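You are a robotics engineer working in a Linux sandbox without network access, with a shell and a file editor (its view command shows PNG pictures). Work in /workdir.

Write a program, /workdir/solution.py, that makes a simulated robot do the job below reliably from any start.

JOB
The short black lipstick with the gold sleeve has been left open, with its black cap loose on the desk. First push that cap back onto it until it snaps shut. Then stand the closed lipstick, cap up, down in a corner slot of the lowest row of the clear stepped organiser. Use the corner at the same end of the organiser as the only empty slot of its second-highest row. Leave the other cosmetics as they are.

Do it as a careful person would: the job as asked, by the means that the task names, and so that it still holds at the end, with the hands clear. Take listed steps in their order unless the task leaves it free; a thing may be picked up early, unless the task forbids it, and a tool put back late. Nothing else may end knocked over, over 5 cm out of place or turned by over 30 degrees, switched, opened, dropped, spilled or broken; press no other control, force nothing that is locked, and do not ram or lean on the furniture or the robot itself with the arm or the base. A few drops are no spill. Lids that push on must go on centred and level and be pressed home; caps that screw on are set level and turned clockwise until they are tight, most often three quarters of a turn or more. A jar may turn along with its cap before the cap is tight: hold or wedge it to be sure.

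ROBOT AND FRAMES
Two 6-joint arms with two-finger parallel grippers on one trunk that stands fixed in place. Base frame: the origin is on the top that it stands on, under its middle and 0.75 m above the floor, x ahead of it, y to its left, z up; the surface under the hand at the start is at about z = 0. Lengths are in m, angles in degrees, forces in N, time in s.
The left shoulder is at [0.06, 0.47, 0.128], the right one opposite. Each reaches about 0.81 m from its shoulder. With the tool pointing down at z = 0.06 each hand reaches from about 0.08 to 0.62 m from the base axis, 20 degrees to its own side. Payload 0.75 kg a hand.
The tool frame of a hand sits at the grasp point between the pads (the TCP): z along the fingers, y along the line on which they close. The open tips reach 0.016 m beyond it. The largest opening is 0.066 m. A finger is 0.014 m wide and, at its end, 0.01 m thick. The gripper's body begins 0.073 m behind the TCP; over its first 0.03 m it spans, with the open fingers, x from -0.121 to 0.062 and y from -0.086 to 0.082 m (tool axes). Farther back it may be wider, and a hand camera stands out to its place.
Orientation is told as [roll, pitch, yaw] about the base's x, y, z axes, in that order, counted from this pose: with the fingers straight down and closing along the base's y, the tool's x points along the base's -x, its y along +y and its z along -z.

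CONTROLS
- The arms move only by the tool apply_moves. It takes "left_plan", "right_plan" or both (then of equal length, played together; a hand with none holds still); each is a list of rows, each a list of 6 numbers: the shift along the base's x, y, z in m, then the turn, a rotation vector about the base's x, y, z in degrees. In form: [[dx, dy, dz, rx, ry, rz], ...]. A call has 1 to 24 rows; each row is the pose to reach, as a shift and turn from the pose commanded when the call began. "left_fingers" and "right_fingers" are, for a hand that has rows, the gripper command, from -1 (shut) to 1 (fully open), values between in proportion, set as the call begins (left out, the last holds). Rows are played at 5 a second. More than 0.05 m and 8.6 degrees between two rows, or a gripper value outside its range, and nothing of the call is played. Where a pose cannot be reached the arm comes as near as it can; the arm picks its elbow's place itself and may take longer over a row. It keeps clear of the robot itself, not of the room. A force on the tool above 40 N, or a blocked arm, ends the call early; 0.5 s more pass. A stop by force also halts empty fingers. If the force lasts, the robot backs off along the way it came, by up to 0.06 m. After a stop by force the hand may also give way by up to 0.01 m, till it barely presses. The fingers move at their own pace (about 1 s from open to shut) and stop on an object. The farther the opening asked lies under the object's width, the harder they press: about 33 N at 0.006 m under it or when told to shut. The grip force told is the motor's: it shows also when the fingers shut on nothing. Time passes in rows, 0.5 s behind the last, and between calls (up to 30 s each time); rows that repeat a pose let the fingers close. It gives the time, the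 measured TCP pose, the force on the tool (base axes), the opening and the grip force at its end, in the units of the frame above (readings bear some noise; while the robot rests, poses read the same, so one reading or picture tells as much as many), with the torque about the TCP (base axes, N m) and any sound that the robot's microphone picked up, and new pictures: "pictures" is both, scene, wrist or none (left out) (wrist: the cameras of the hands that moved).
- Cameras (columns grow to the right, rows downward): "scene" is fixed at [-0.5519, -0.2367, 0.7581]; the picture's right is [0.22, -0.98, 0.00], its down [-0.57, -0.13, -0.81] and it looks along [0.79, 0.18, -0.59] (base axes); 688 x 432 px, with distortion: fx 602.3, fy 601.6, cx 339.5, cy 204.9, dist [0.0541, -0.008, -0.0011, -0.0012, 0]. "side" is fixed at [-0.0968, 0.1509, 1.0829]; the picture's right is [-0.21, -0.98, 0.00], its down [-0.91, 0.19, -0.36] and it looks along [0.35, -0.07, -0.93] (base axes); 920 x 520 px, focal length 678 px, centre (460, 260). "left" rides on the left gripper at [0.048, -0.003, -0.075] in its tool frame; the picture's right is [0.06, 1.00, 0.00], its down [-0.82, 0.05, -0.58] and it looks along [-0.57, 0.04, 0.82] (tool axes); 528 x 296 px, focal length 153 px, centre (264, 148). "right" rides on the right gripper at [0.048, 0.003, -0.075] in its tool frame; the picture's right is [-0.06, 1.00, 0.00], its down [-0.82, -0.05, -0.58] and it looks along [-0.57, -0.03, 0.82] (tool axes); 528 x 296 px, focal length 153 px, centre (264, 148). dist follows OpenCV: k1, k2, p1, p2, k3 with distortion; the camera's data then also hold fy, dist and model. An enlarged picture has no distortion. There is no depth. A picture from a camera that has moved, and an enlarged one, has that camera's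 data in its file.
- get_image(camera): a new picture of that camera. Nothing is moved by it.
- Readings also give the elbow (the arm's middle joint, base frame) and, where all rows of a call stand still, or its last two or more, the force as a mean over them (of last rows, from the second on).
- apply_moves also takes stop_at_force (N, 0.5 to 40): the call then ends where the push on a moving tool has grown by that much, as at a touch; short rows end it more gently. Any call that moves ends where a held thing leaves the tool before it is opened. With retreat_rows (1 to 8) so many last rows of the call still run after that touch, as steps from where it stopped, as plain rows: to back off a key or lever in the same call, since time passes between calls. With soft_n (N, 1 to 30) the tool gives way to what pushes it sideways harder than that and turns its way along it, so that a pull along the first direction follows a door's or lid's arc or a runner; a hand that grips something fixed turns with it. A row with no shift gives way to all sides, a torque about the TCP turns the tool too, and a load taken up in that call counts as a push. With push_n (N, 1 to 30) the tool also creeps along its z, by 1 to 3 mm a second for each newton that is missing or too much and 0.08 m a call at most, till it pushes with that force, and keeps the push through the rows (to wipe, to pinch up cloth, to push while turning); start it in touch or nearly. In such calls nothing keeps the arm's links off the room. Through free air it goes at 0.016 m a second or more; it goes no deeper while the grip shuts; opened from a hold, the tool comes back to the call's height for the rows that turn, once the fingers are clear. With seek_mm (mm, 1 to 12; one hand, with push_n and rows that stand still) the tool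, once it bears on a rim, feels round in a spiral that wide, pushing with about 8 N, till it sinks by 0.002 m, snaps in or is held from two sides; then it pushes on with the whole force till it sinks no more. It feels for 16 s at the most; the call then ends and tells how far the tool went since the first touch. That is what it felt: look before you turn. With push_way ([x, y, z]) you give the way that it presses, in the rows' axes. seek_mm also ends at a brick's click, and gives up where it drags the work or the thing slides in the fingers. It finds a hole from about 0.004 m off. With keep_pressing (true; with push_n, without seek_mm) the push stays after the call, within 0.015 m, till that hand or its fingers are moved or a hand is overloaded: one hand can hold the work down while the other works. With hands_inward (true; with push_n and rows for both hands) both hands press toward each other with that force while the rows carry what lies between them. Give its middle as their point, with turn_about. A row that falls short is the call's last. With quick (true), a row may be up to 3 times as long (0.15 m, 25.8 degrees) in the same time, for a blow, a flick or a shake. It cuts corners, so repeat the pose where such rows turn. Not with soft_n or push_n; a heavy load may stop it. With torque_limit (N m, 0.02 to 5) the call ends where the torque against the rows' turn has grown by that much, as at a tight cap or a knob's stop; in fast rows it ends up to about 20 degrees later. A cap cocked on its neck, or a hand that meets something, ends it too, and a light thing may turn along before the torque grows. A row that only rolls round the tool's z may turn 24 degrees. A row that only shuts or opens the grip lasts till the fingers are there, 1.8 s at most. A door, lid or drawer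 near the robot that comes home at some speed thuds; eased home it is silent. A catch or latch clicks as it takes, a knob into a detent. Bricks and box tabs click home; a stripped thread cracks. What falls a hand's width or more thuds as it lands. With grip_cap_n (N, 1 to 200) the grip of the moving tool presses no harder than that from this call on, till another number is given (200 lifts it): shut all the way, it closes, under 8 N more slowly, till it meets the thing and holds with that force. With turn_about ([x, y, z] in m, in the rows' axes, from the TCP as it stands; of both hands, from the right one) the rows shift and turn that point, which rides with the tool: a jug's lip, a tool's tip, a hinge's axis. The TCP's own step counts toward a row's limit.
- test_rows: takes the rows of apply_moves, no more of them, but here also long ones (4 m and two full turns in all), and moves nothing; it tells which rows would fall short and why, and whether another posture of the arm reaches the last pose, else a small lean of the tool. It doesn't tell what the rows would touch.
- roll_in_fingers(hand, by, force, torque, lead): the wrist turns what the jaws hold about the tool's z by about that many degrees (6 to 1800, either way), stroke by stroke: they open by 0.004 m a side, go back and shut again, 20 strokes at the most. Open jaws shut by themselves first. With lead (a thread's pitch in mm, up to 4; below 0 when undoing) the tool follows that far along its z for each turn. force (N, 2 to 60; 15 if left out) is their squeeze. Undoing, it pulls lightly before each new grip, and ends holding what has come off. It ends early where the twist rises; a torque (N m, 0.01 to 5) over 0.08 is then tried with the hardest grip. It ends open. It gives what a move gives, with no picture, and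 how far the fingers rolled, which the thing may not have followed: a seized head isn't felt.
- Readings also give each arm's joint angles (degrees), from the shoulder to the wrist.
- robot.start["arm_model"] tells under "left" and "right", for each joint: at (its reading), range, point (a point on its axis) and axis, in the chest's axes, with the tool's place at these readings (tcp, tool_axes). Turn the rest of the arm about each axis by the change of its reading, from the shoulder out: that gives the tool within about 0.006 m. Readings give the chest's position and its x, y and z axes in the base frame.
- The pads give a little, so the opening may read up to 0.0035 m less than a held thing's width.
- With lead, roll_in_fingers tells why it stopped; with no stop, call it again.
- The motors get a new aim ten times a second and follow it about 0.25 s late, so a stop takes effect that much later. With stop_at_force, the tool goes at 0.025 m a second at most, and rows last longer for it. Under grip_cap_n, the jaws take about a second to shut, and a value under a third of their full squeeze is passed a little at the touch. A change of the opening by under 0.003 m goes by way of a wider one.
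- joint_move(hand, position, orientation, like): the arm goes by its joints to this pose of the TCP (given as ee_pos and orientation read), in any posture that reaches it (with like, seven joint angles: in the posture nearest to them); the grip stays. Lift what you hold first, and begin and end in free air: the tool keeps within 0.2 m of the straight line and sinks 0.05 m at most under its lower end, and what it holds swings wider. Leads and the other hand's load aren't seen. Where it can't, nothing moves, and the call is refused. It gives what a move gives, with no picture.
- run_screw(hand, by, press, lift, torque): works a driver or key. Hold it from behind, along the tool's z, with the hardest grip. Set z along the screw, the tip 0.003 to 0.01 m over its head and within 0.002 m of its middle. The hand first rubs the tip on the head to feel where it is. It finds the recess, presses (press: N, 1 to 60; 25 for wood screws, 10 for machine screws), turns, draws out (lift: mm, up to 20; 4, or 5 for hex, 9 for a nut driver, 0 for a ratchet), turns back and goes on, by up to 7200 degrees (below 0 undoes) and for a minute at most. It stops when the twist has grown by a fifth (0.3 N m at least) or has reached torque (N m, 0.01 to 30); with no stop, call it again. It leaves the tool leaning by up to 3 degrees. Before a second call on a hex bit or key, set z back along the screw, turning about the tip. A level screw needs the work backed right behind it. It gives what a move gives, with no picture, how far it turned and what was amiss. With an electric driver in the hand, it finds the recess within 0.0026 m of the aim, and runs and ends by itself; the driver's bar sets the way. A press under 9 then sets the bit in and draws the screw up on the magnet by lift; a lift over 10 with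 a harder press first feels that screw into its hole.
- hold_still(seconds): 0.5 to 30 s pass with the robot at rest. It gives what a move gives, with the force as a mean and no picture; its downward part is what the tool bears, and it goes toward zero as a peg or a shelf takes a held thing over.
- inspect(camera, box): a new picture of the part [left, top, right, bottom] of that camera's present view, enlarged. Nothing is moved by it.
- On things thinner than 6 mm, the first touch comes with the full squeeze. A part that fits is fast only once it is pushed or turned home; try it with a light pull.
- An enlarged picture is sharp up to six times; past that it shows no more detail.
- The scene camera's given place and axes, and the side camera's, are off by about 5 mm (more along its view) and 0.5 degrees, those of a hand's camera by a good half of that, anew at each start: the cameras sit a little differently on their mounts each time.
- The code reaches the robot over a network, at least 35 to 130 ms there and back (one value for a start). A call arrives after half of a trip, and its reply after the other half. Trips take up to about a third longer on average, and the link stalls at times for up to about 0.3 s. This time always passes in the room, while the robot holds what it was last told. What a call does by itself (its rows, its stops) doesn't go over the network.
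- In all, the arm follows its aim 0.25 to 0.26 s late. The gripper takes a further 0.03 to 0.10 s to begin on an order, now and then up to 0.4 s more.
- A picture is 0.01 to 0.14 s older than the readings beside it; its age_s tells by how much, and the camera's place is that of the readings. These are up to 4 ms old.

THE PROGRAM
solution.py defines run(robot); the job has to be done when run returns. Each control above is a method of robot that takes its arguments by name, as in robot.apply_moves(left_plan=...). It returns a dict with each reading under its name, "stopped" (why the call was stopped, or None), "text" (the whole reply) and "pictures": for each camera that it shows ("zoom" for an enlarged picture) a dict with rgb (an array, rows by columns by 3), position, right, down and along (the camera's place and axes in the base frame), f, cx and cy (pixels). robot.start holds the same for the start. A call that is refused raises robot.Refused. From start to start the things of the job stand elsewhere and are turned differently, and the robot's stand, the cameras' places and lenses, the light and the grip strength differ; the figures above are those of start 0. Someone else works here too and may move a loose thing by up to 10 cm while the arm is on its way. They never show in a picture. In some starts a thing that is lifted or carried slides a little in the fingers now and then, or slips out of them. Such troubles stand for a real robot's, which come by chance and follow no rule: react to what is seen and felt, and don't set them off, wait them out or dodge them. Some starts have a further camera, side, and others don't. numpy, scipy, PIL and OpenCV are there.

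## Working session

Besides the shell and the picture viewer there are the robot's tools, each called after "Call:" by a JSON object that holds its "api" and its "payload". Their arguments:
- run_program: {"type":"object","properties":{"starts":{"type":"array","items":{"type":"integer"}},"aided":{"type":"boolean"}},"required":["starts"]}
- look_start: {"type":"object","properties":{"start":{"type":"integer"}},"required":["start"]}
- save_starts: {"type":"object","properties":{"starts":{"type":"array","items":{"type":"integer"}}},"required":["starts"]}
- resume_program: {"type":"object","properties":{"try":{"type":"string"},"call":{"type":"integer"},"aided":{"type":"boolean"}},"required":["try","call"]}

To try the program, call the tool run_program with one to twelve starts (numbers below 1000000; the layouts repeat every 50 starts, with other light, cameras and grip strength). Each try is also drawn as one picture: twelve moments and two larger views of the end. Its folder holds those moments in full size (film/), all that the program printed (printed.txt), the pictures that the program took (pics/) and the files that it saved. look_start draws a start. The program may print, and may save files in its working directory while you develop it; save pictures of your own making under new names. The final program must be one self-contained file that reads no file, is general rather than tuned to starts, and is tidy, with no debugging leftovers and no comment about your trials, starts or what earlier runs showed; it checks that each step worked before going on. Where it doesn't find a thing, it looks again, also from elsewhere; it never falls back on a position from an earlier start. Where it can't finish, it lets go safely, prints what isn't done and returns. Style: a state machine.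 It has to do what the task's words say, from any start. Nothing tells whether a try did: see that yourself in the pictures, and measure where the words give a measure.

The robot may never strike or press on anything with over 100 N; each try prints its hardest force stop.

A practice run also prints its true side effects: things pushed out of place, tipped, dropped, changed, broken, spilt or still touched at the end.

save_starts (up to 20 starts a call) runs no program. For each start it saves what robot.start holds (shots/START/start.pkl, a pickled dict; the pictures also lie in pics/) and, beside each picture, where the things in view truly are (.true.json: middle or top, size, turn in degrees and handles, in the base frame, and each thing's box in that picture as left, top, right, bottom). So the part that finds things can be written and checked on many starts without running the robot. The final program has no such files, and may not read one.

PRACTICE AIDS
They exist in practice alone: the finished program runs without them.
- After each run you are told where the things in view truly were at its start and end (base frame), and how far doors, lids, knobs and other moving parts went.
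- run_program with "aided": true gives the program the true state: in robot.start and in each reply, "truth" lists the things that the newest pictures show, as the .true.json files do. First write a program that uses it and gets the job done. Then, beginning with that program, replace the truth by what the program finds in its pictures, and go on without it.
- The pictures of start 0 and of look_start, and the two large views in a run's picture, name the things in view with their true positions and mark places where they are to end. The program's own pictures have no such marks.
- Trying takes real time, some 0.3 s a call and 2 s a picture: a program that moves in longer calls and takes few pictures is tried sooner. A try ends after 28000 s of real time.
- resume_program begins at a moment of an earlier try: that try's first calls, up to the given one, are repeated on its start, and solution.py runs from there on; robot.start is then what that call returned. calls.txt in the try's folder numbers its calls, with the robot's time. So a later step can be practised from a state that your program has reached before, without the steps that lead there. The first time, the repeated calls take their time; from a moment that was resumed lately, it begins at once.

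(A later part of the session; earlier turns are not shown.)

```bash
cd /workdir; cat > mont.py <<'E'
import sys,pickle,json,glob
import numpy as np, cv2
def load(s): return pickle.load(open(f'shots/{s}/start.pkl','rb'))
def truth(s):
    th={}
    for f in glob.glob(f'shots/{s}/pics/*.true.json'):
        for t in json.load(open(f))['things']: th[t['name']]=t
    return th
def proj(c,P):
    P=np.atleast_2d(P)-c['position']
    x=P@c['right'];y=P@c['down'];z=P@c['along']
    x=x/z;y=y/z
    if 'dist' in c:
        k1,k2,p1,p2,k3=c['dist'];r2=x*x+y*y
        g=1+k1*r2+k2*r2*r2+k3*r2**3
        x,y=x*g+2*p1*x*y+p2*(r2+2*x*x),y*g+p1*(r2+2*y*y)+2*p2*x*y
    return np.stack([c['f']*x+c['cx'],c.get('fy',c['f'])*y+c['cy']],-1)
def save(n,im): cv2.imwrite(n,np.ascontiguousarray(im[...,::-1]))
if __name__=='__main__':
    ims=[load(s)['pictures']['scene']['rgb'] for s in range(12)]
    save('m_scene.png',np.vstack([np.hstack(ims[i*3:i*3+3]) for i in range(4)]))
    ims=[load(s)['pictures']['side']['rgb'] for s in range(6)]
    save('m_side.png',np.vstack([np.hstack(ims[i*2:i*2+2]) for i in range(3)]))
E
python3 mont.py; python3 - <<'E'
import sys; sys.path.insert(0,'/workdir')
import os; os.chdir('/workdir')
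from mont import *
seen={}
for s in range(40):
    th=truth(s)
    off=np.array(th['front row sixth slot']['top'])-[0.35,-0.18,0.003]
    for k,v in th.items():
        if 'gloss' in k or 'lipstick' in k:
            if k=='black lipstick': continue
            v=dict(v); v['centre']=np.round(np.array(v['centre'])-off,3).tolist(); v.pop('box',None)
            seen.setdefault(k,[]).append((s,v))
for k,v in seen.items():
    print(k,len(v), v[0], set(tuple(x[1]['centre']) for x in v))
for s in range(40):
    d=load(s); print(s,np.round(d['pictures']['side']['position'],2),d['pictures']['side']['f'],d['pictures']['side']['rgb'].shape,d['right_ee_pos'],d['left_ee_pos'], d['right_orientation'])
E
```

```text
square dusty pink lip gloss wand 15 (2, {'name': 'square dusty pink lip gloss wand', 'centre': [0.401, -0.051, 0.079], 'size': [0.015, 0.015, 0.08], 'yaw': -90.0, 'tilt': 0, 'foot_top_z': [0.039, 0.119]}) {(0.401, -0.051, 0.079)}
square mauve-pink lip gloss wand 15 (2, {'name': 'square mauve-pink lip gloss wand', 'centre': [0.401, -0.077, 0.078], 'size': [0.015, 0.015, 0.078], 'yaw': -90.0, 'tilt': 0, 'foot_top_z': [0.039, 0.117]}) {(0.401, -0.077, 0.078), (0.401, -0.076, 0.078)}
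beige square lip gloss wand 15 (2, {'name': 'beige square lip gloss wand', 'centre': [0.427, -0.05, 0.103], 'size': [0.012, 0.012, 0.093], 'yaw': -90.0, 'tilt': 0, 'foot_top_z': [0.057, 0.149]}) {(0.427, -0.05, 0.103)}
plum lip gloss wand 15 (2, {'name': 'plum lip gloss wand', 'centre': [0.427, -0.072, 0.103], 'size': [0.013, 0.013, 0.092], 'yaw': -90.0, 'tilt': 0, 'foot_top_z': [0.057, 0.149]}) {(0.427, -0.072, 0.103)}
black-capped rosewood lip gloss wand 15 (2, {'name': 'black-capped rosewood lip gloss wand', 'centre': [0.401, -0.105, 0.078], 'size': [0.016, 0.016, 0.081], 'yaw': -90.0, 'tilt': 0, 'foot_top_z': [0.038, 0.118]}) {(0.401, -0.105, 0.078)}
dark teal lip gloss wand 15 (2, {'name': 'dark teal lip gloss wand', 'centre': [0.427, -0.097, 0.103], 'size': [0.014, 0.014, 0.091], 'yaw': -90.0, 'tilt': 0, 'foot_top_z': [0.057, 0.148]}) {(0.427, -0.097, 0.103)}
lilac lip gloss wand 11 (2, {'name': 'lilac lip gloss wand', 'centre': [0.268, -0.033, 0.009], 'size': [0.018, 0.018, 0.073], 'yaw': -6.0, 'tilt': 89, 'foot_top_z': [-0.004, 0.021]}) {(0.268, -0.033, 0.009)}
black-capped terracotta lip gloss wand 11 (2, {'name': 'black-capped terracotta lip gloss wand', 'centre': [0.402, -0.131, 0.078], 'size': [0.016, 0.016, 0.081], 'yaw': -90.0, 'tilt': 0, 'foot_top_z': [0.038, 0.118]}) {(0.402, -0.131, 0.078)}
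coral lip gloss wand 12 (2, {'name': 'coral lip gloss wand', 'centre': [0.299, -0.044, 0.007], 'size': [0.014, 0.014, 0.076], 'yaw': 4.0, 'tilt': 90, 'foot_top_z': [0.0, 0.014]}) {(0.299, -0.044, 0.007)}
square dusty pink lip gloss 15 (2, {'name': 'square dusty pink lip gloss', 'centre': [0.401, -0.051, 0.054], 'size': [0.015, 0.015, 0.075], 'yaw': -90.0, 'tilt': 0, 'foot_top_z': [0.016, 0.091]}) {(0.401, -0.051, 0.054)}
pink rosette lip gloss wand 7 (2, {'name': 'pink rosette lip gloss wand', 'centre': [0.427, -0.124, 0.102], 'size': [0.016, 0.017, 0.09], 'yaw': -90.0, 'tilt': 0, 'foot_top_z': [0.057, 0.147]}) {(0.427, -0.124, 0.102)}
lilac lip gloss 10 (2, {'name': 'lilac lip gloss', 'centre': [0.266, -0.055, 0.008], 'size': [0.017, 0.017, 0.072], 'yaw': -6.0, 'tilt': 89, 'foot_top_z': [-0.004, 0.02]}) {(0.266, -0.055, 0.008)}
red and white lipstick 11 (2, {'name': 'red and white lipstick', 'centre': [0.237, -0.031, 0.01], 'size': [0.02, 0.02, 0.03], 'yaw': 174.0, 'tilt': 90, 'foot_top_z': [0.0, 0.02]}) {(0.237, -0.031, 0.01)}
beige square lip gloss 15 (2, {'name': 'beige square lip gloss', 'centre': [0.427, -0.05, 0.074], 'size': [0.012, 0.012, 0.085], 'yaw': -90.0, 'tilt': 0, 'foot_top_z': [0.031, 0.116]}) {(0.427, -0.05, 0.074)}
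plum lip gloss 5 (3, {'name': 'plum lip gloss', 'centre': [0.427, -0.072, 0.075], 'size': [0.013, 0.013, 0.088], 'yaw': -90.0, 'tilt': 0, 'foot_top_z': [0.031, 0.119]}) {(0.427, -0.072, 0.075)}
square mauve-pink lip gloss 8 (3, {'name': 'square mauve-pink lip gloss', 'centre': [0.401, -0.076, 0.054], 'size': [0.015, 0.015, 0.075], 'yaw': -90.0, 'tilt': 0, 'foot_top_z': [0.016, 0.091]}) {(0.401, -0.076, 0.054), (0.401, -0.077, 0.054)}
dark teal lip gloss 2 (3, {'name': 'dark teal lip gloss', 'centre': [0.427, -0.097, 0.075], 'size': [0.014, 0.014, 0.088], 'yaw': -90.0, 'tilt': 0, 'foot_top_z': [0.031, 0.119]}) {(0.427, -0.097, 0.075)}
black-capped rosewood lip gloss 2 (3, {'name': 'black-capped rosewood lip gloss', 'centre': [0.401, -0.105, 0.052], 'size': [0.015, 0.015, 0.071], 'yaw': -90.0, 'tilt': 0, 'foot_top_z': [0.016, 0.087]}) {(0.401, -0.105, 0.052)}
yellow lip gloss 5 (4, {'name': 'yellow lip gloss', 'centre': [0.328, -0.278, 0.011], 'size': [0.022, 0.022, 0.058], 'yaw': -102.0, 'tilt': 90, 'foot_top_z': [0.0, 0.022]}) {(0.328, -0.278, 0.011)}
yellow lip gloss wand 5 (4, {'name': 'yellow lip gloss wand', 'centre': [0.349, -0.282, 0.011], 'size': [0.022, 0.022, 0.064], 'yaw': -102.0, 'tilt': 90, 'foot_top_z': [0.0, 0.022]}) {(0.349, -0.282, 0.011)}
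blush pink lip gloss 4 (15, {'name': 'blush pink lip gloss', 'centre': [0.363, 0.05, 0.009], 'size': [0.018, 0.018, 0.06], 'yaw': -86.0, 'tilt': 90, 'foot_top_z': [0.0, 0.018]}) {(0.363, 0.05, 0.009)}
slim nude lip gloss 4 (15, {'name': 'slim nude lip gloss', 'centre': [0.364, -0.024, 0.007], 'size': [0.013, 0.013, 0.084], 'yaw': -83.0, 'tilt': 90, 'foot_top_z': [0.0, 0.013]}) {(0.364, -0.024, 0.007)}
black lipstick sleeve 1 (20, {'name': 'black lipstick sleeve', 'centre': [0.179, -0.268, 0.039], 'handles': [[0.179, -0.268, 0.039]], 'moves': 'turns', 'axis': [0.0, 0.0, 1.0], 'pivot': [0.179, -0.268, 0.028], 'now': -0.0, 'shut_open': [0.0, 300.0]}) {(0.179, -0.268, 0.039)}
black lipstick bullet 1 (20, {'name': 'black lipstick bullet', 'centre': [0.179, -0.268, 0.038], 'moves': 'slides', 'axis': [0.0, 0.0, 1.0], 'now': -0.0, 'shut_open': [0.0, 0.014]}) {(0.179, -0.268, 0.038)}
blush pink lip gloss wand 2 (23, {'name': 'blush pink lip gloss wand', 'centre': [0.382, 0.052, 0.009], 'size': [0.017, 0.017, 0.062], 'yaw': -86.0, 'tilt': 90, 'foot_top_z': [0.0, 0.018]}) {(0.382, 0.052, 0.009)}
brick-red lip gloss wand 3 (30, {'name': 'brick-red lip gloss wand', 'centre': [0.428, -0.18, 0.095], 'size': [0.017, 0.017, 0.08], 'yaw': -90.0, 'tilt': 0, 'foot_top_z': [0.055, 0.135]}) {(0.428, -0.18, 0.095)}
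pale pink flowered lip gloss 1 (37, {'name': 'pale pink flowered lip gloss', 'centre': [0.335, -0.256, 0.009], 'size': [0.017, 0.017, 0.061], 'yaw': -101.0, 'tilt': 90, 'foot_top_z': [0.0, 0.017]}) {(0.335, -0.256, 0.009)}
0 [-0.1   0.15  1.08] 678.0 (520, 920, 3) [0.384, -0.4459, 0.2222] [0.396, 0.47, 0.2166] [-0.2, 0.6, 0.0]
1 [-0.15  0.17  1.08] 560.5 (520, 920, 3) [0.3321, -0.377, 0.2953] [0.3956, 0.4703, 0.2048] [-0.1, 0.4, 0.1]
2 [ 0.35 -0.08  0.96] 667.3 (520, 920, 3) [0.3715, -0.4633, 0.2647] [0.2896, -0.02, 0.1896] [-0.1, 0.5, 0.0]
3 [-0.21 -0.27  0.9 ] 714.3 (520, 920, 3) [0.3147, -0.4563, 0.276] [0.2896, -0.0091, 0.1853] [-0.1, 0.3, 0.1]
4 [ 0.27 -0.09  1.09] 714.3 (520, 920, 3) [0.2875, -0.378, 0.243] [0.3963, 0.4696, 0.2387] [-0.2, 0.3, 0.0]
5 [-0.01 -0.06  0.96] 522.8 (520, 920, 3) [0.3519, -0.4493, 0.2497] [0.2898, -0.0045, 0.1903] [-0.1, 0.4, 0.1]
6 [-0.02 -0.14  1.08] 548.9 (520, 920, 3) [0.253, -0.3638, 0.3074] [0.3957, 0.4697, 0.2043] [-0.2, 0.3, 0.0]
7 [ 0.07 -0.03  1.1 ] 677.0 (520, 920, 3) [0.3271, -0.3704, 0.2964] [0.3959, 0.4706, 0.2042] [-0.3, 0.4, 0.0]
8 [-0.16 -0.21  1.06] 699.0 (520, 920, 3) [0.3278, -0.4514, 0.2589] [0.396, 0.4708, 0.2042] [-0.2, 0.3, 0.1]
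9 [ 0.16 -0.09  1.14] 669.4 (520, 920, 3) [0.338, -0.4684, 0.2949] [0.3957, 0.4704, 0.2046] [-0.1, 0.5, 0.0]
10 [-0.08  0.29  1.05] 654.0 (520, 920, 3) [0.3466, -0.4105, 0.3225] [0.3956, 0.4707, 0.2043] [0.0, 0.5, 0.1]
11 [-0.03 -0.33  1.06] 714.3 (520, 920, 3) [0.2909, -0.4182, 0.2262] [0.3959, 0.4698, 0.2203] [-0.2, 0.4, 0.1]
12 [-0.06  0.22  1.06] 691.0 (520, 920, 3) [0.2623, -0.3665, 0.2176] [0.3955, 0.4702, 0.2143] [-0.2, 0.2, 0.0]
13 [ 0.08 -0.08  0.95] 714.3 (520, 920, 3) [0.2514, -0.3784, 0.3059] [0.2896, -0.0167, 0.191] [-0.3, 0.3, 0.0]
14 [-0.16  0.06  1.12] 714.3 (520, 920, 3) [0.3176, -0.484, 0.2382] [0.3964, 0.4694, 0.2334] [0.1, 0.4, 0.2]
15 [ 0.21 -0.48  0.9 ] 688.8 (520, 920, 3) [0.3887, -0.4165, 0.2282] [0.2888, -0.0223, 0.1897] [-0.2, 0.5, 0.1]
16 [-0.05  0.17  1.09] 698.5 (520, 920, 3) [0.3237, -0.4045, 0.2324] [0.3962, 0.47, 0.2268] [-0.1, 0.5, 0.0]
17 [ 0.   -0.14  0.96] 714.3 (520, 920, 3) [0.3189, -0.4356, 0.2908] [0.2898, -0.0066, 0.1855] [-0.1, 0.3, 0.1]
18 [0.01 0.04 1.1 ] 714.3 (520, 920, 3) [0.3714, -0.3987, 0.2285] [0.3958, 0.4704, 0.2237] [-0.2, 0.6, 0.0]
19 [-0.02 -0.07  0.88] 542.2 (520, 920, 3) [0.2827, -0.309, 0.2988] [0.2898, -0.0141, 0.1856] [-0.3, 0.3, 0.0]
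20 [-0.04  0.11  1.07] 696.0 (520, 920, 3) [0.2564, -0.3708, 0.2285] [0.3959, 0.4707, 0.224] [0.0, 0.3, 0.0]
21 [-0.09 -0.16  0.94] 661.4 (520, 920, 3) [0.3596, -0.3744, 0.2455] [0.2892, -0.0124, 0.1903] [-0.1, 0.6, 0.1]
22 [ 0.01 -0.43  0.92] 714.3 (520, 920, 3) [0.3623, -0.4463, 0.3062] [0.2896, -0.0133, 0.1903] [-0.1, 0.5, 0.0]
23 [-0.09 -0.1   1.31] 714.3 (520, 920, 3) [0.3241, -0.4776, 0.2434] [0.2895, -0.0073, 0.1904] [-0.1, 0.6, 0.0]
24 [0.07 0.28 1.09] 714.3 (520, 920, 3) [0.3208, -0.4461, 0.2252] [0.3959, 0.4699, 0.2204] [0.0, 0.4, 0.1]
25 [ 0.02 -0.23  0.96] 714.3 (520, 920, 3) [0.3332, -0.4469, 0.2151] [0.2897, -0.0043, 0.1901] [-0.1, 0.3, 0.1]
26 [0.13 0.02 0.94] 668.1 (520, 920, 3) [0.3262, -0.3773, 0.2699] [0.289, -0.0203, 0.1884] [-0.2, 0.4, 0.0]
27 [ 0.29 -0.05  1.09] 714.3 (520, 920, 3) [0.2795, -0.3844, 0.2723] [0.3958, 0.4699, 0.2037] [-0.2, 0.4, 0.0]
28 [-0.09  0.17  1.12] 664.3 (520, 920, 3) [0.3068, -0.4459, 0.3051] [0.3954, 0.4712, 0.2041] [0.0, 0.4, 0.2]
29 [-0.    0.12  1.14] 714.3 (520, 920, 3) [0.3193, -0.4951, 0.2723] [0.3958, 0.4709, 0.204] [-0.1, 0.5, -0.1]
30 [0.01 0.06 1.11] 714.3 (520, 920, 3) [0.3309, -0.3702, 0.2958] [0.3956, 0.4698, 0.2043] [-0.3, 0.5, 0.1]
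31 [ 0.27 -0.07  0.95] 703.4 (520, 920, 3) [0.3474, -0.4018, 0.2162] [0.2895, -0.0066, 0.1909] [0.0, 0.5, 0.0]
32 [ 0.25 -0.16  0.96] 563.5 (520, 920, 3) [0.3456, -0.4011, 0.2462] [0.2895, -0.0221, 0.1899] [-0.2, 0.4, 0.0]
33 [-0.01  0.05  1.08] 625.6 (520, 920, 3) [0.3088, -0.3217, 0.296] [0.3957, 0.4699, 0.2046] [-0.3, 0.3, 0.1]
34 [-0.14  0.16  1.05] 714.3 (520, 920, 3) [0.3305, -0.3912, 0.246] [0.3961, 0.4702, 0.2404] [-0.1, 0.4, 0.0]
35 [ 0.01 -0.    1.14] 565.8 (520, 920, 3) [0.383, -0.4086, 0.2837] [0.3956, 0.4695, 0.204] [-0.2, 0.6, 0.1]
36 [0.06 0.08 1.12] 593.8 (520, 920, 3) [0.3625, -0.4266, 0.3174] [0.3958, 0.4702, 0.2046] [-0.2, 0.5, 0.1]
37 [-0.04 -0.16  1.09] 507.1 (520, 920, 3) [0.2532, -0.3808, 0.2673] [0.3967, 0.4697, 0.2615] [-0.2, 0.3, 0.0]
38 [-0.19 -0.03  1.28] 714.3 (520, 920, 3) [0.2679, -0.397, 0.3086] [0.2898, -0.0097, 0.1896] [-0.2, 0.3, 0.0]
39 [-0.01 -0.16  1.07] 714.3 (520, 920, 3) [0.3397, -0.3828, 0.2967] [0.3957, 0.4695, 0.2047] [-0.2, 0.5, 0.1]
```

View /workdir/m_scene.png

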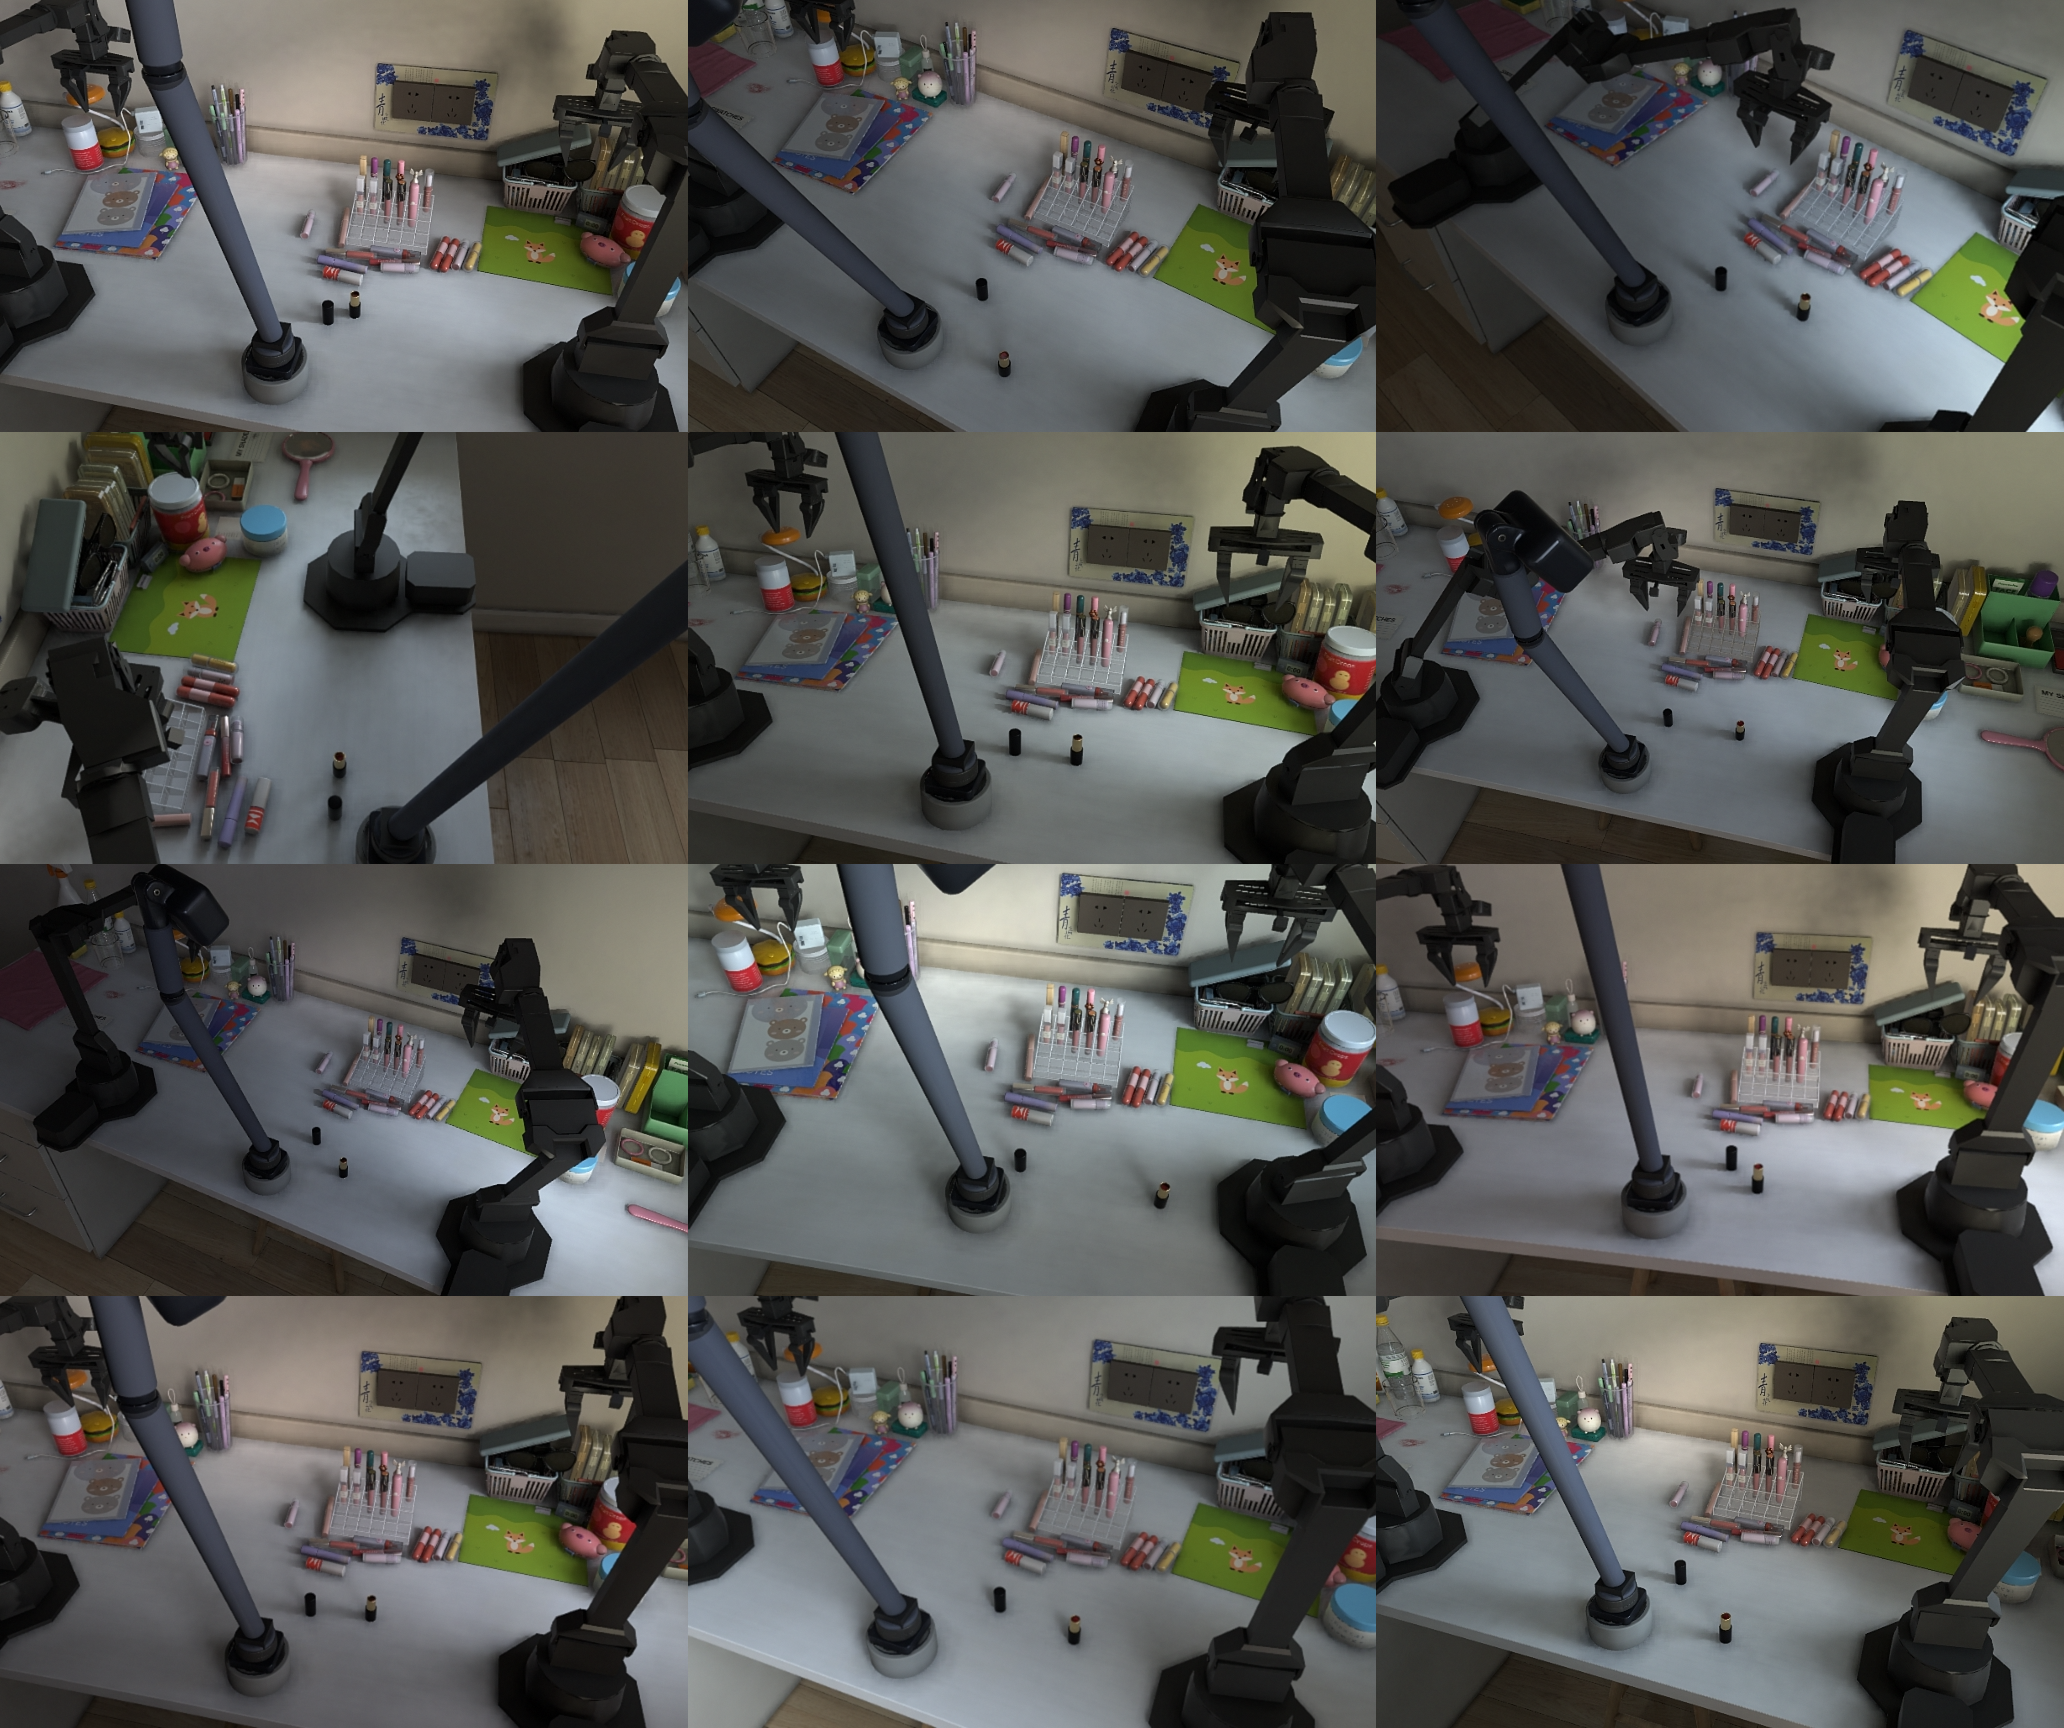

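View /workdir/m_side.png

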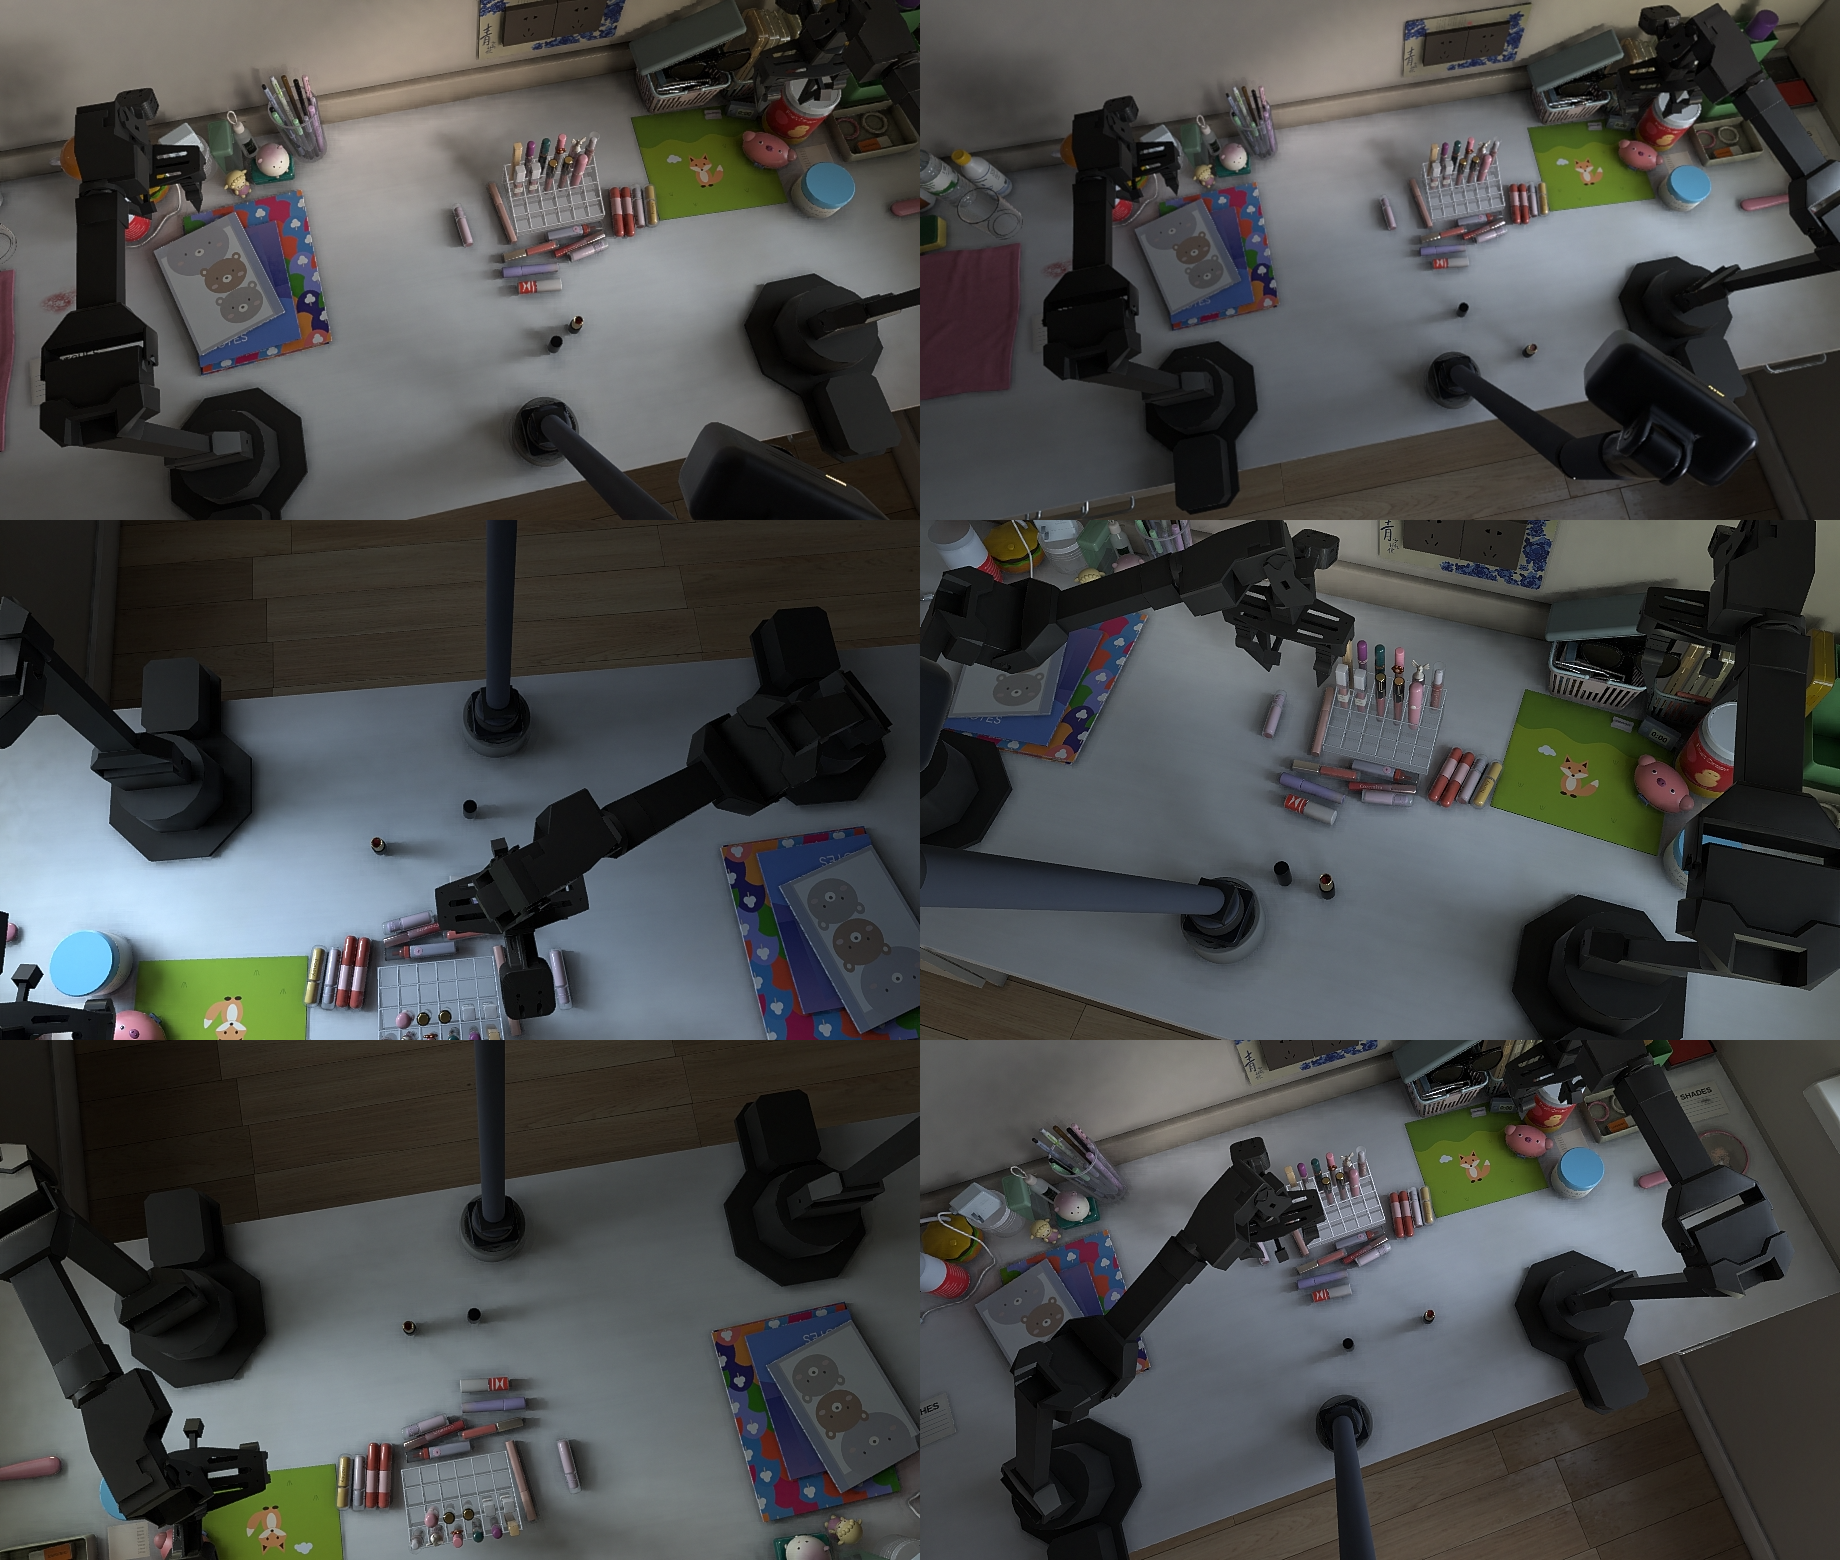

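```bash
cd /workdir; cat > devlib.py <<'E'
import numpy as np, pickle, cv2
from scipy.spatial.transform import Rotation as Rot
R0=np.diag([-1.,1.,-1.])
def rmat(o): return Rot.from_euler('xyz',o,degrees=True).as_matrix()@R0
def proj(c,P):
    P=np.atleast_2d(P)-c['position']
    x=P@c['right'];y=P@c['down'];z=P@c['along']
    x=x/z;y=y/z
    if c.get('dist') is not None:
        k1,k2,p1,p2,k3=c['dist'];r2=x*x+y*y
        g=1+k1*r2+k2*r2*r2+k3*r2**3
        x,y=x*g+2*p1*x*y+p2*(r2+2*x*x),y*g+p1*(r2+2*y*y)+2*p2*x*y
    return np.stack([c['f']*x+c['cx'],c.get('fy',c['f'])*y+c['cy']],-1)
class Dev:
    def __init__(s,robot):
        s.r=robot; s.last=robot.start; s.log=[('start',{},robot.start)]
    def call(s,name,**k):
        o=getattr(s.r,name)(**k); s.log.append((name,k,o))
        if 'right_ee_pos' in o: s.last=o
        return o
    def show(s,tag=''):
        o=s.last
        print(tag,'t',o['time'],o['right_ee_pos'],o['right_orientation'],'F',o['right_wrist_force'],'w',o['right_gripper_width'],o['right_grip_force'],'q',o['right_joint angles'],o['stopped'])
    def pose(s): return np.array(s.last['right_ee_pos']),rmat(s.last['right_orientation'])
    def rel(s,d,rv=(0,0,0),step=0.03,hold=1,**k):
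        d=np.array(d,float);rv=np.array(rv,float)
        n=int(max(1,np.ceil(np.linalg.norm(d)/step),np.ceil(np.linalg.norm(rv)/7)))
        rows=[(np.r_[d,rv]*(i+1)/n).tolist() for i in range(n)]
        rows+=[rows[-1]]*hold
        return s.call('apply_moves',right_plan=rows,**k)
    def goto(s,p,o,**k):
        P,R=s.pose()
        return s.rel(np.array(p)-P,Rot.from_matrix(rmat(o)@R.T).as_rotvec(degrees=True),**k)
    def dump(s): pickle.dump(s.log,open('log.pkl','wb'))
E
cat > mk.sh <<'E'
#!/bin/bash
cat devlib.py $1 > solution.py
E
chmod +x mk.sh
cat > e1.py <<'E'
def run(robot):
    d=Dev(robot)
    try:
        for cam in ('scene','side'):
            c=robot.start['pictures'][cam]
            for P,h in (([0.14,-0.07,0.025],45),([0.39,-0.115,0.05],75)):
                u,v=proj(c,P)[0]
                o=d.call('inspect',camera=cam,box=[int(u-h*1.3),int(v-h),int(u+h*1.3),int(v+h)])
                z=o['pictures']['zoom']; print({k:(v if k!='rgb' else v.shape) for k,v in z.items()})
        print(o['text']); print(o.keys())
        d.goto([0.25,-0.25,0.22],[0,0,30]); d.show()
        o=d.goto([0.154,-0.12,0.12],[0,0,45],pictures='both'); d.show()
        print(o['text'])
        c=o['pictures']['right']
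        u,v=proj(c,[0.154,-0.091,0.025])[0]
        for w,h in ((44,44),(88,50),(44,25),(132,74)):
            o=d.call('inspect',camera='right',box=[int(u-w),int(v-h),int(u+w),int(v+h)])
            z=o['pictures']['zoom']; print({k:(v if k!='rgb' else v.shape) for k,v in z.items()})
        o=d.call('get_image',camera='side')
        for i in range(6):
            d.rel([0.001,0,0]); d.show('x+1')
        for i in range(6):
            d.rel([-0.001,0,0]); d.show('x-1')
        for i in range(6):
            d.rel([0,0.001,0]); d.show('y+1')
        for i in range(6):
            d.rel([0,-0.001,0]); d.show('y-1')
        for i in range(6):
            d.rel([0,0,-0.002]); d.show('z-2')
        for i in range(6):
            d.rel([0,0,0.002]); d.show('z+2')
        d.goto([0.2,-0.18,0.2],[0,0,0]); d.show()
        o=d.goto([0.33,-0.15,0.19],[0,0,0],pictures='both'); d.show()
        c=o['pictures']['right']
        u,v=proj(c,[0.39,-0.115,0.03])[0]
        o=d.call('inspect',camera='right',box=[int(u-80),int(v-60),int(u+80),int(v+60)])
        o=d.call('get_image',camera='side')
    finally:
        d.dump()
E
./mk.sh e1.py
```

```text
(no output)
```

Call:
{"api": "run_program", "payload": {"starts": [0], "aided": true}}

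```text
start 0: the program ran to its end; ended at 48 s after 51 calls; force stops 0; side effects: none; picture: runs/004_start0/film.png
truly, at the start (base frame, m): black lipstick middle [0.154, -0.091, 0.014], turned 95.0 degrees; front row sixth slot top [0.35, -0.18, 0.003], turned -89.0 degrees; sweet tub lid middle [0.451, -0.58, 0.109], turned -128.0 degrees; black sunglasses middle [0.548, -0.431, 0.094], turned -98.0 degrees; canister lid middle [0.494, 0.618, 0.108], turned -30.0 degrees; plastic sticker wallet middle [0.353, 0.474, 0.014], turned -72.0 degrees; powder compact lid middle [0.4, -0.516, 0.025], turned to 0.1 degrees (shut 0.0, open 100.0); powder compact catch middle [0.378, -0.497, 0.01], slid to -0.0 (shut 0.0, open 0.002); small wire sunglasses middle [0.528, -0.381, 0.065], turned -90.0 degrees; purple exercise book middle [0.33, 0.442, 0.01], turned -85.0 degrees; colourful sticker magazine middle [0.351, 0.415, 0.006], turned -87.0 degrees; lamp head middle [0.55, 0.62, 0.153], turned to -0.1 degrees (shut -15.0, open 50.0); green mouse mat middle [0.412, -0.414, 0.001], turned -93.0 degrees; pink piglet powder compact middle [0.4, -0.516, 0.008], turned -132.0 degrees; white charger cord middle [0.498, 0.566, 0.039]; lower puzzle magazine middle [0.343, 0.419, 0.002], turned -87.0 degrees
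truly, at the end (base frame, m): black lipstick middle [0.154, -0.091, 0.014], turned 95.0 degrees; front row sixth slot top [0.35, -0.18, 0.003], turned -89.0 degrees; black-capped terracotta lip gloss wand middle [0.402, -0.131, 0.078], turned -90.0 degrees; pink rosette lip gloss wand middle [0.427, -0.124, 0.102], turned -90.0 degrees; pink pearl lip gloss wand middle [0.402, -0.155, 0.077], turned -90.0 degrees; black-capped rosewood lip gloss wand middle [0.401, -0.105, 0.078], turned -90.0 degrees; brick-red lip gloss wand middle [0.428, -0.18, 0.095], turned -90.0 degrees; dark teal lip gloss wand middle [0.427, -0.097, 0.103], turned -90.0 degrees; dove-topped lip gloss wand middle [0.428, -0.154, 0.093], turned -90.0 degrees; square mauve-pink lip gloss wand middle [0.401, -0.077, 0.078], turned -90.0 degrees; plum lip gloss wand middle [0.427, -0.072, 0.103], turned -90.0 degrees; square dusty pink lip gloss wand middle [0.401, -0.051, 0.079], turned -90.0 degrees; beige square lip gloss wand middle [0.427, -0.05, 0.103], turned -90.0 degrees; pink rosette lip gloss middle [0.429, -0.124, 0.075], turned -90.0 degrees; black-capped terracotta lip gloss middle [0.402, -0.131, 0.052], turned -90.0 degrees; pink pearl lip gloss middle [0.402, -0.155, 0.05], turned -90.0 degrees
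truly, parts that move: powder compact lid turns from 0 (shut) to 100 (open) degrees: 0.1 at the start, 0.1 to 0.1 on the way, 0.1 at the end; powder compact catch slides from 0 (shut) to 2 (open) mm: -0 at the start, -0 to -0 on the way, -0 at the end; lamp head turns from -15 (shut) to 50 (open) degrees: -0.1 at the start, -0.1 to -0.1 on the way, -0.1 at the end; black lipstick sleeve turns from 0 (shut) to 300 (open) degrees: -0 at the start, -0 to -0 on the way, -0 at the end; black lipstick bullet slides from 0 (shut) to 14 (open) mm: -0 at the start, -0 to -0 on the way, -0 at the end
4.4, -0.9] w 0.066 0.0 q [75.1, 5.4, 0.0, 104.6, -0.2, 69.9, 30.1] None
y-1 t 28.2 [0.1561, -0.1131, 0.1188] [-0.1, -0.2, 45.0] F [-0.7, 0.0, 0.2] w 0.066 0.2 q [75.1, 5.4, 0.0, 104.6, -0.2, 69.9, 30.1] None
y-1 t 29.3 [0.1556, -0.1147, 0.1169] [-0.3, 0.1, 45.0] F [2.0, 6.4, 3.5] w 0.066 0.0 q [75.0, 5.4, 0.0, 105.0, -0.2, 69.9, 30.1] None
y-1 t 30.3 [0.1555, -0.1151, 0.1166] [-0.3, 0.1, 45.0] F [1.1, 8.8, 3.8] w 0.066 0.1 q [75.0, 5.4, 0.0, 105.0, -0.2, 69.9, 30.1] None
y-1 t 31.4 [0.1558, -0.1166, 0.1151] [-0.4, 0.3, 45.0] F [1.5, 10.7, 2.6] w 0.066 0.0 q [74.9, 5.4, 0.0, 105.4, -0.2, 69.8, 30.0] None
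z-2 t 32.4 [0.1558, -0.1168, 0.1146] [-0.4, 0.3, 45.0] F [2.4, 10.1, 3.6] w 0.066 0.1 q [74.9, 5.3, 0.0, 105.5, -0.2, 69.7, 30.0] None
z-2 t 33.5 [0.1559, -0.1166, 0.1139] [-0.3, 0.2, 45.0] F [1.9, 8.7, 3.3] w 0.066 0.0 q [74.9, 5.3, 0.0, 105.7, -0.2, 69.3, 30.0] None
z-2 t 34.5 [0.1557, -0.1163, 0.1129] [-0.2, 0.0, 45.0] F [1.4, 7.2, 3.7] w 0.066 0.1 q [74.9, 5.3, 0.0, 105.9, -0.2, 68.9, 30.0] None
z-2 t 35.6 [0.1558, -0.1171, 0.1108] [-0.2, 0.0, 45.0] F [1.3, 6.8, 4.0] w 0.066 0.1 q [74.9, 5.3, 0.0, 106.3, -0.2, 68.5, 30.0] None
z-2 t 36.6 [0.156, -0.1169, 0.11] [-0.1, -0.2, 45.0] F [0.9, 5.7, 5.4] w 0.066 0.0 q [74.9, 5.3, 0.0, 106.5, -0.2, 68.1, 30.0] None
z-2 t 37.6 [0.1561, -0.1167, 0.1094] [0.0, -0.3, 45.0] F [1.0, 4.5, 5.1] w 0.066 0.1 q [74.9, 5.3, 0.0, 106.6, -0.2, 67.9, 30.0] None
z+2 t 38.7 [0.156, -0.1168, 0.1092] [0.0, -0.3, 45.0] F [1.3, 2.3, 3.3] w 0.066 0.0 q [74.9, 5.3, 0.0, 106.6, -0.2, 67.8, 30.0] None
z+2 t 39.7 [0.1559, -0.1175, 0.1091] [-0.2, -0.1, 45.0] F [-1.2, -3.7, -3.2] w 0.066 0.1 q [74.9, 5.3, 0.0, 106.6, -0.2, 68.1, 30.0] None
z+2 t 40.8 [0.1558, -0.118, 0.1092] [-0.3, 0.1, 45.0] F [-1.4, -5.3, -3.9] w 0.066 0.1 q [74.9, 5.3, 0.0, 106.6, -0.2, 68.3, 30.0] None
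z+2 t 41.8 [0.1554, -0.1187, 0.11] [-0.4, 0.4, 45.0] F [-2.8, -7.4, -6.0] w 0.066 0.1 q [74.9, 5.3, 0.0, 106.5, -0.2, 68.7, 29.9] None
z+2 t 42.9 [0.1554, -0.1189, 0.1111] [-0.5, 0.5, 45.0] F [-1.9, -6.9, -6.9] w 0.066 0.0 q [74.9, 5.3, 0.0, 106.2, -0.2, 69.1, 29.9] None
z+2 t 43.9 [0.1552, -0.1199, 0.1115] [-0.6, 0.7, 45.0] F [-0.5, -4.7, -6.4] w 0.066 0.2 q [74.9, 5.3, 0.0, 106.2, -0.2, 69.4, 29.9] None
 t 46.1 [0.1997, -0.1753, 0.1996] [-1.1, -0.7, 0.3] F [-0.4, -1.4, -8.5] w 0.066 0.1 q [65.3, -5.6, 0.0, 101.9, -1.0, 84.4, 65.0] None
 t 48.0 [0.3291, -0.1534, 0.1981] [1.1, -0.4, -0.3] F [-10.1, -11.1, -7.0] w 0.066 0.1 q [49.4, 10.3, 0.0, 82.5, 0.5, 86.1, 49.7] None
```

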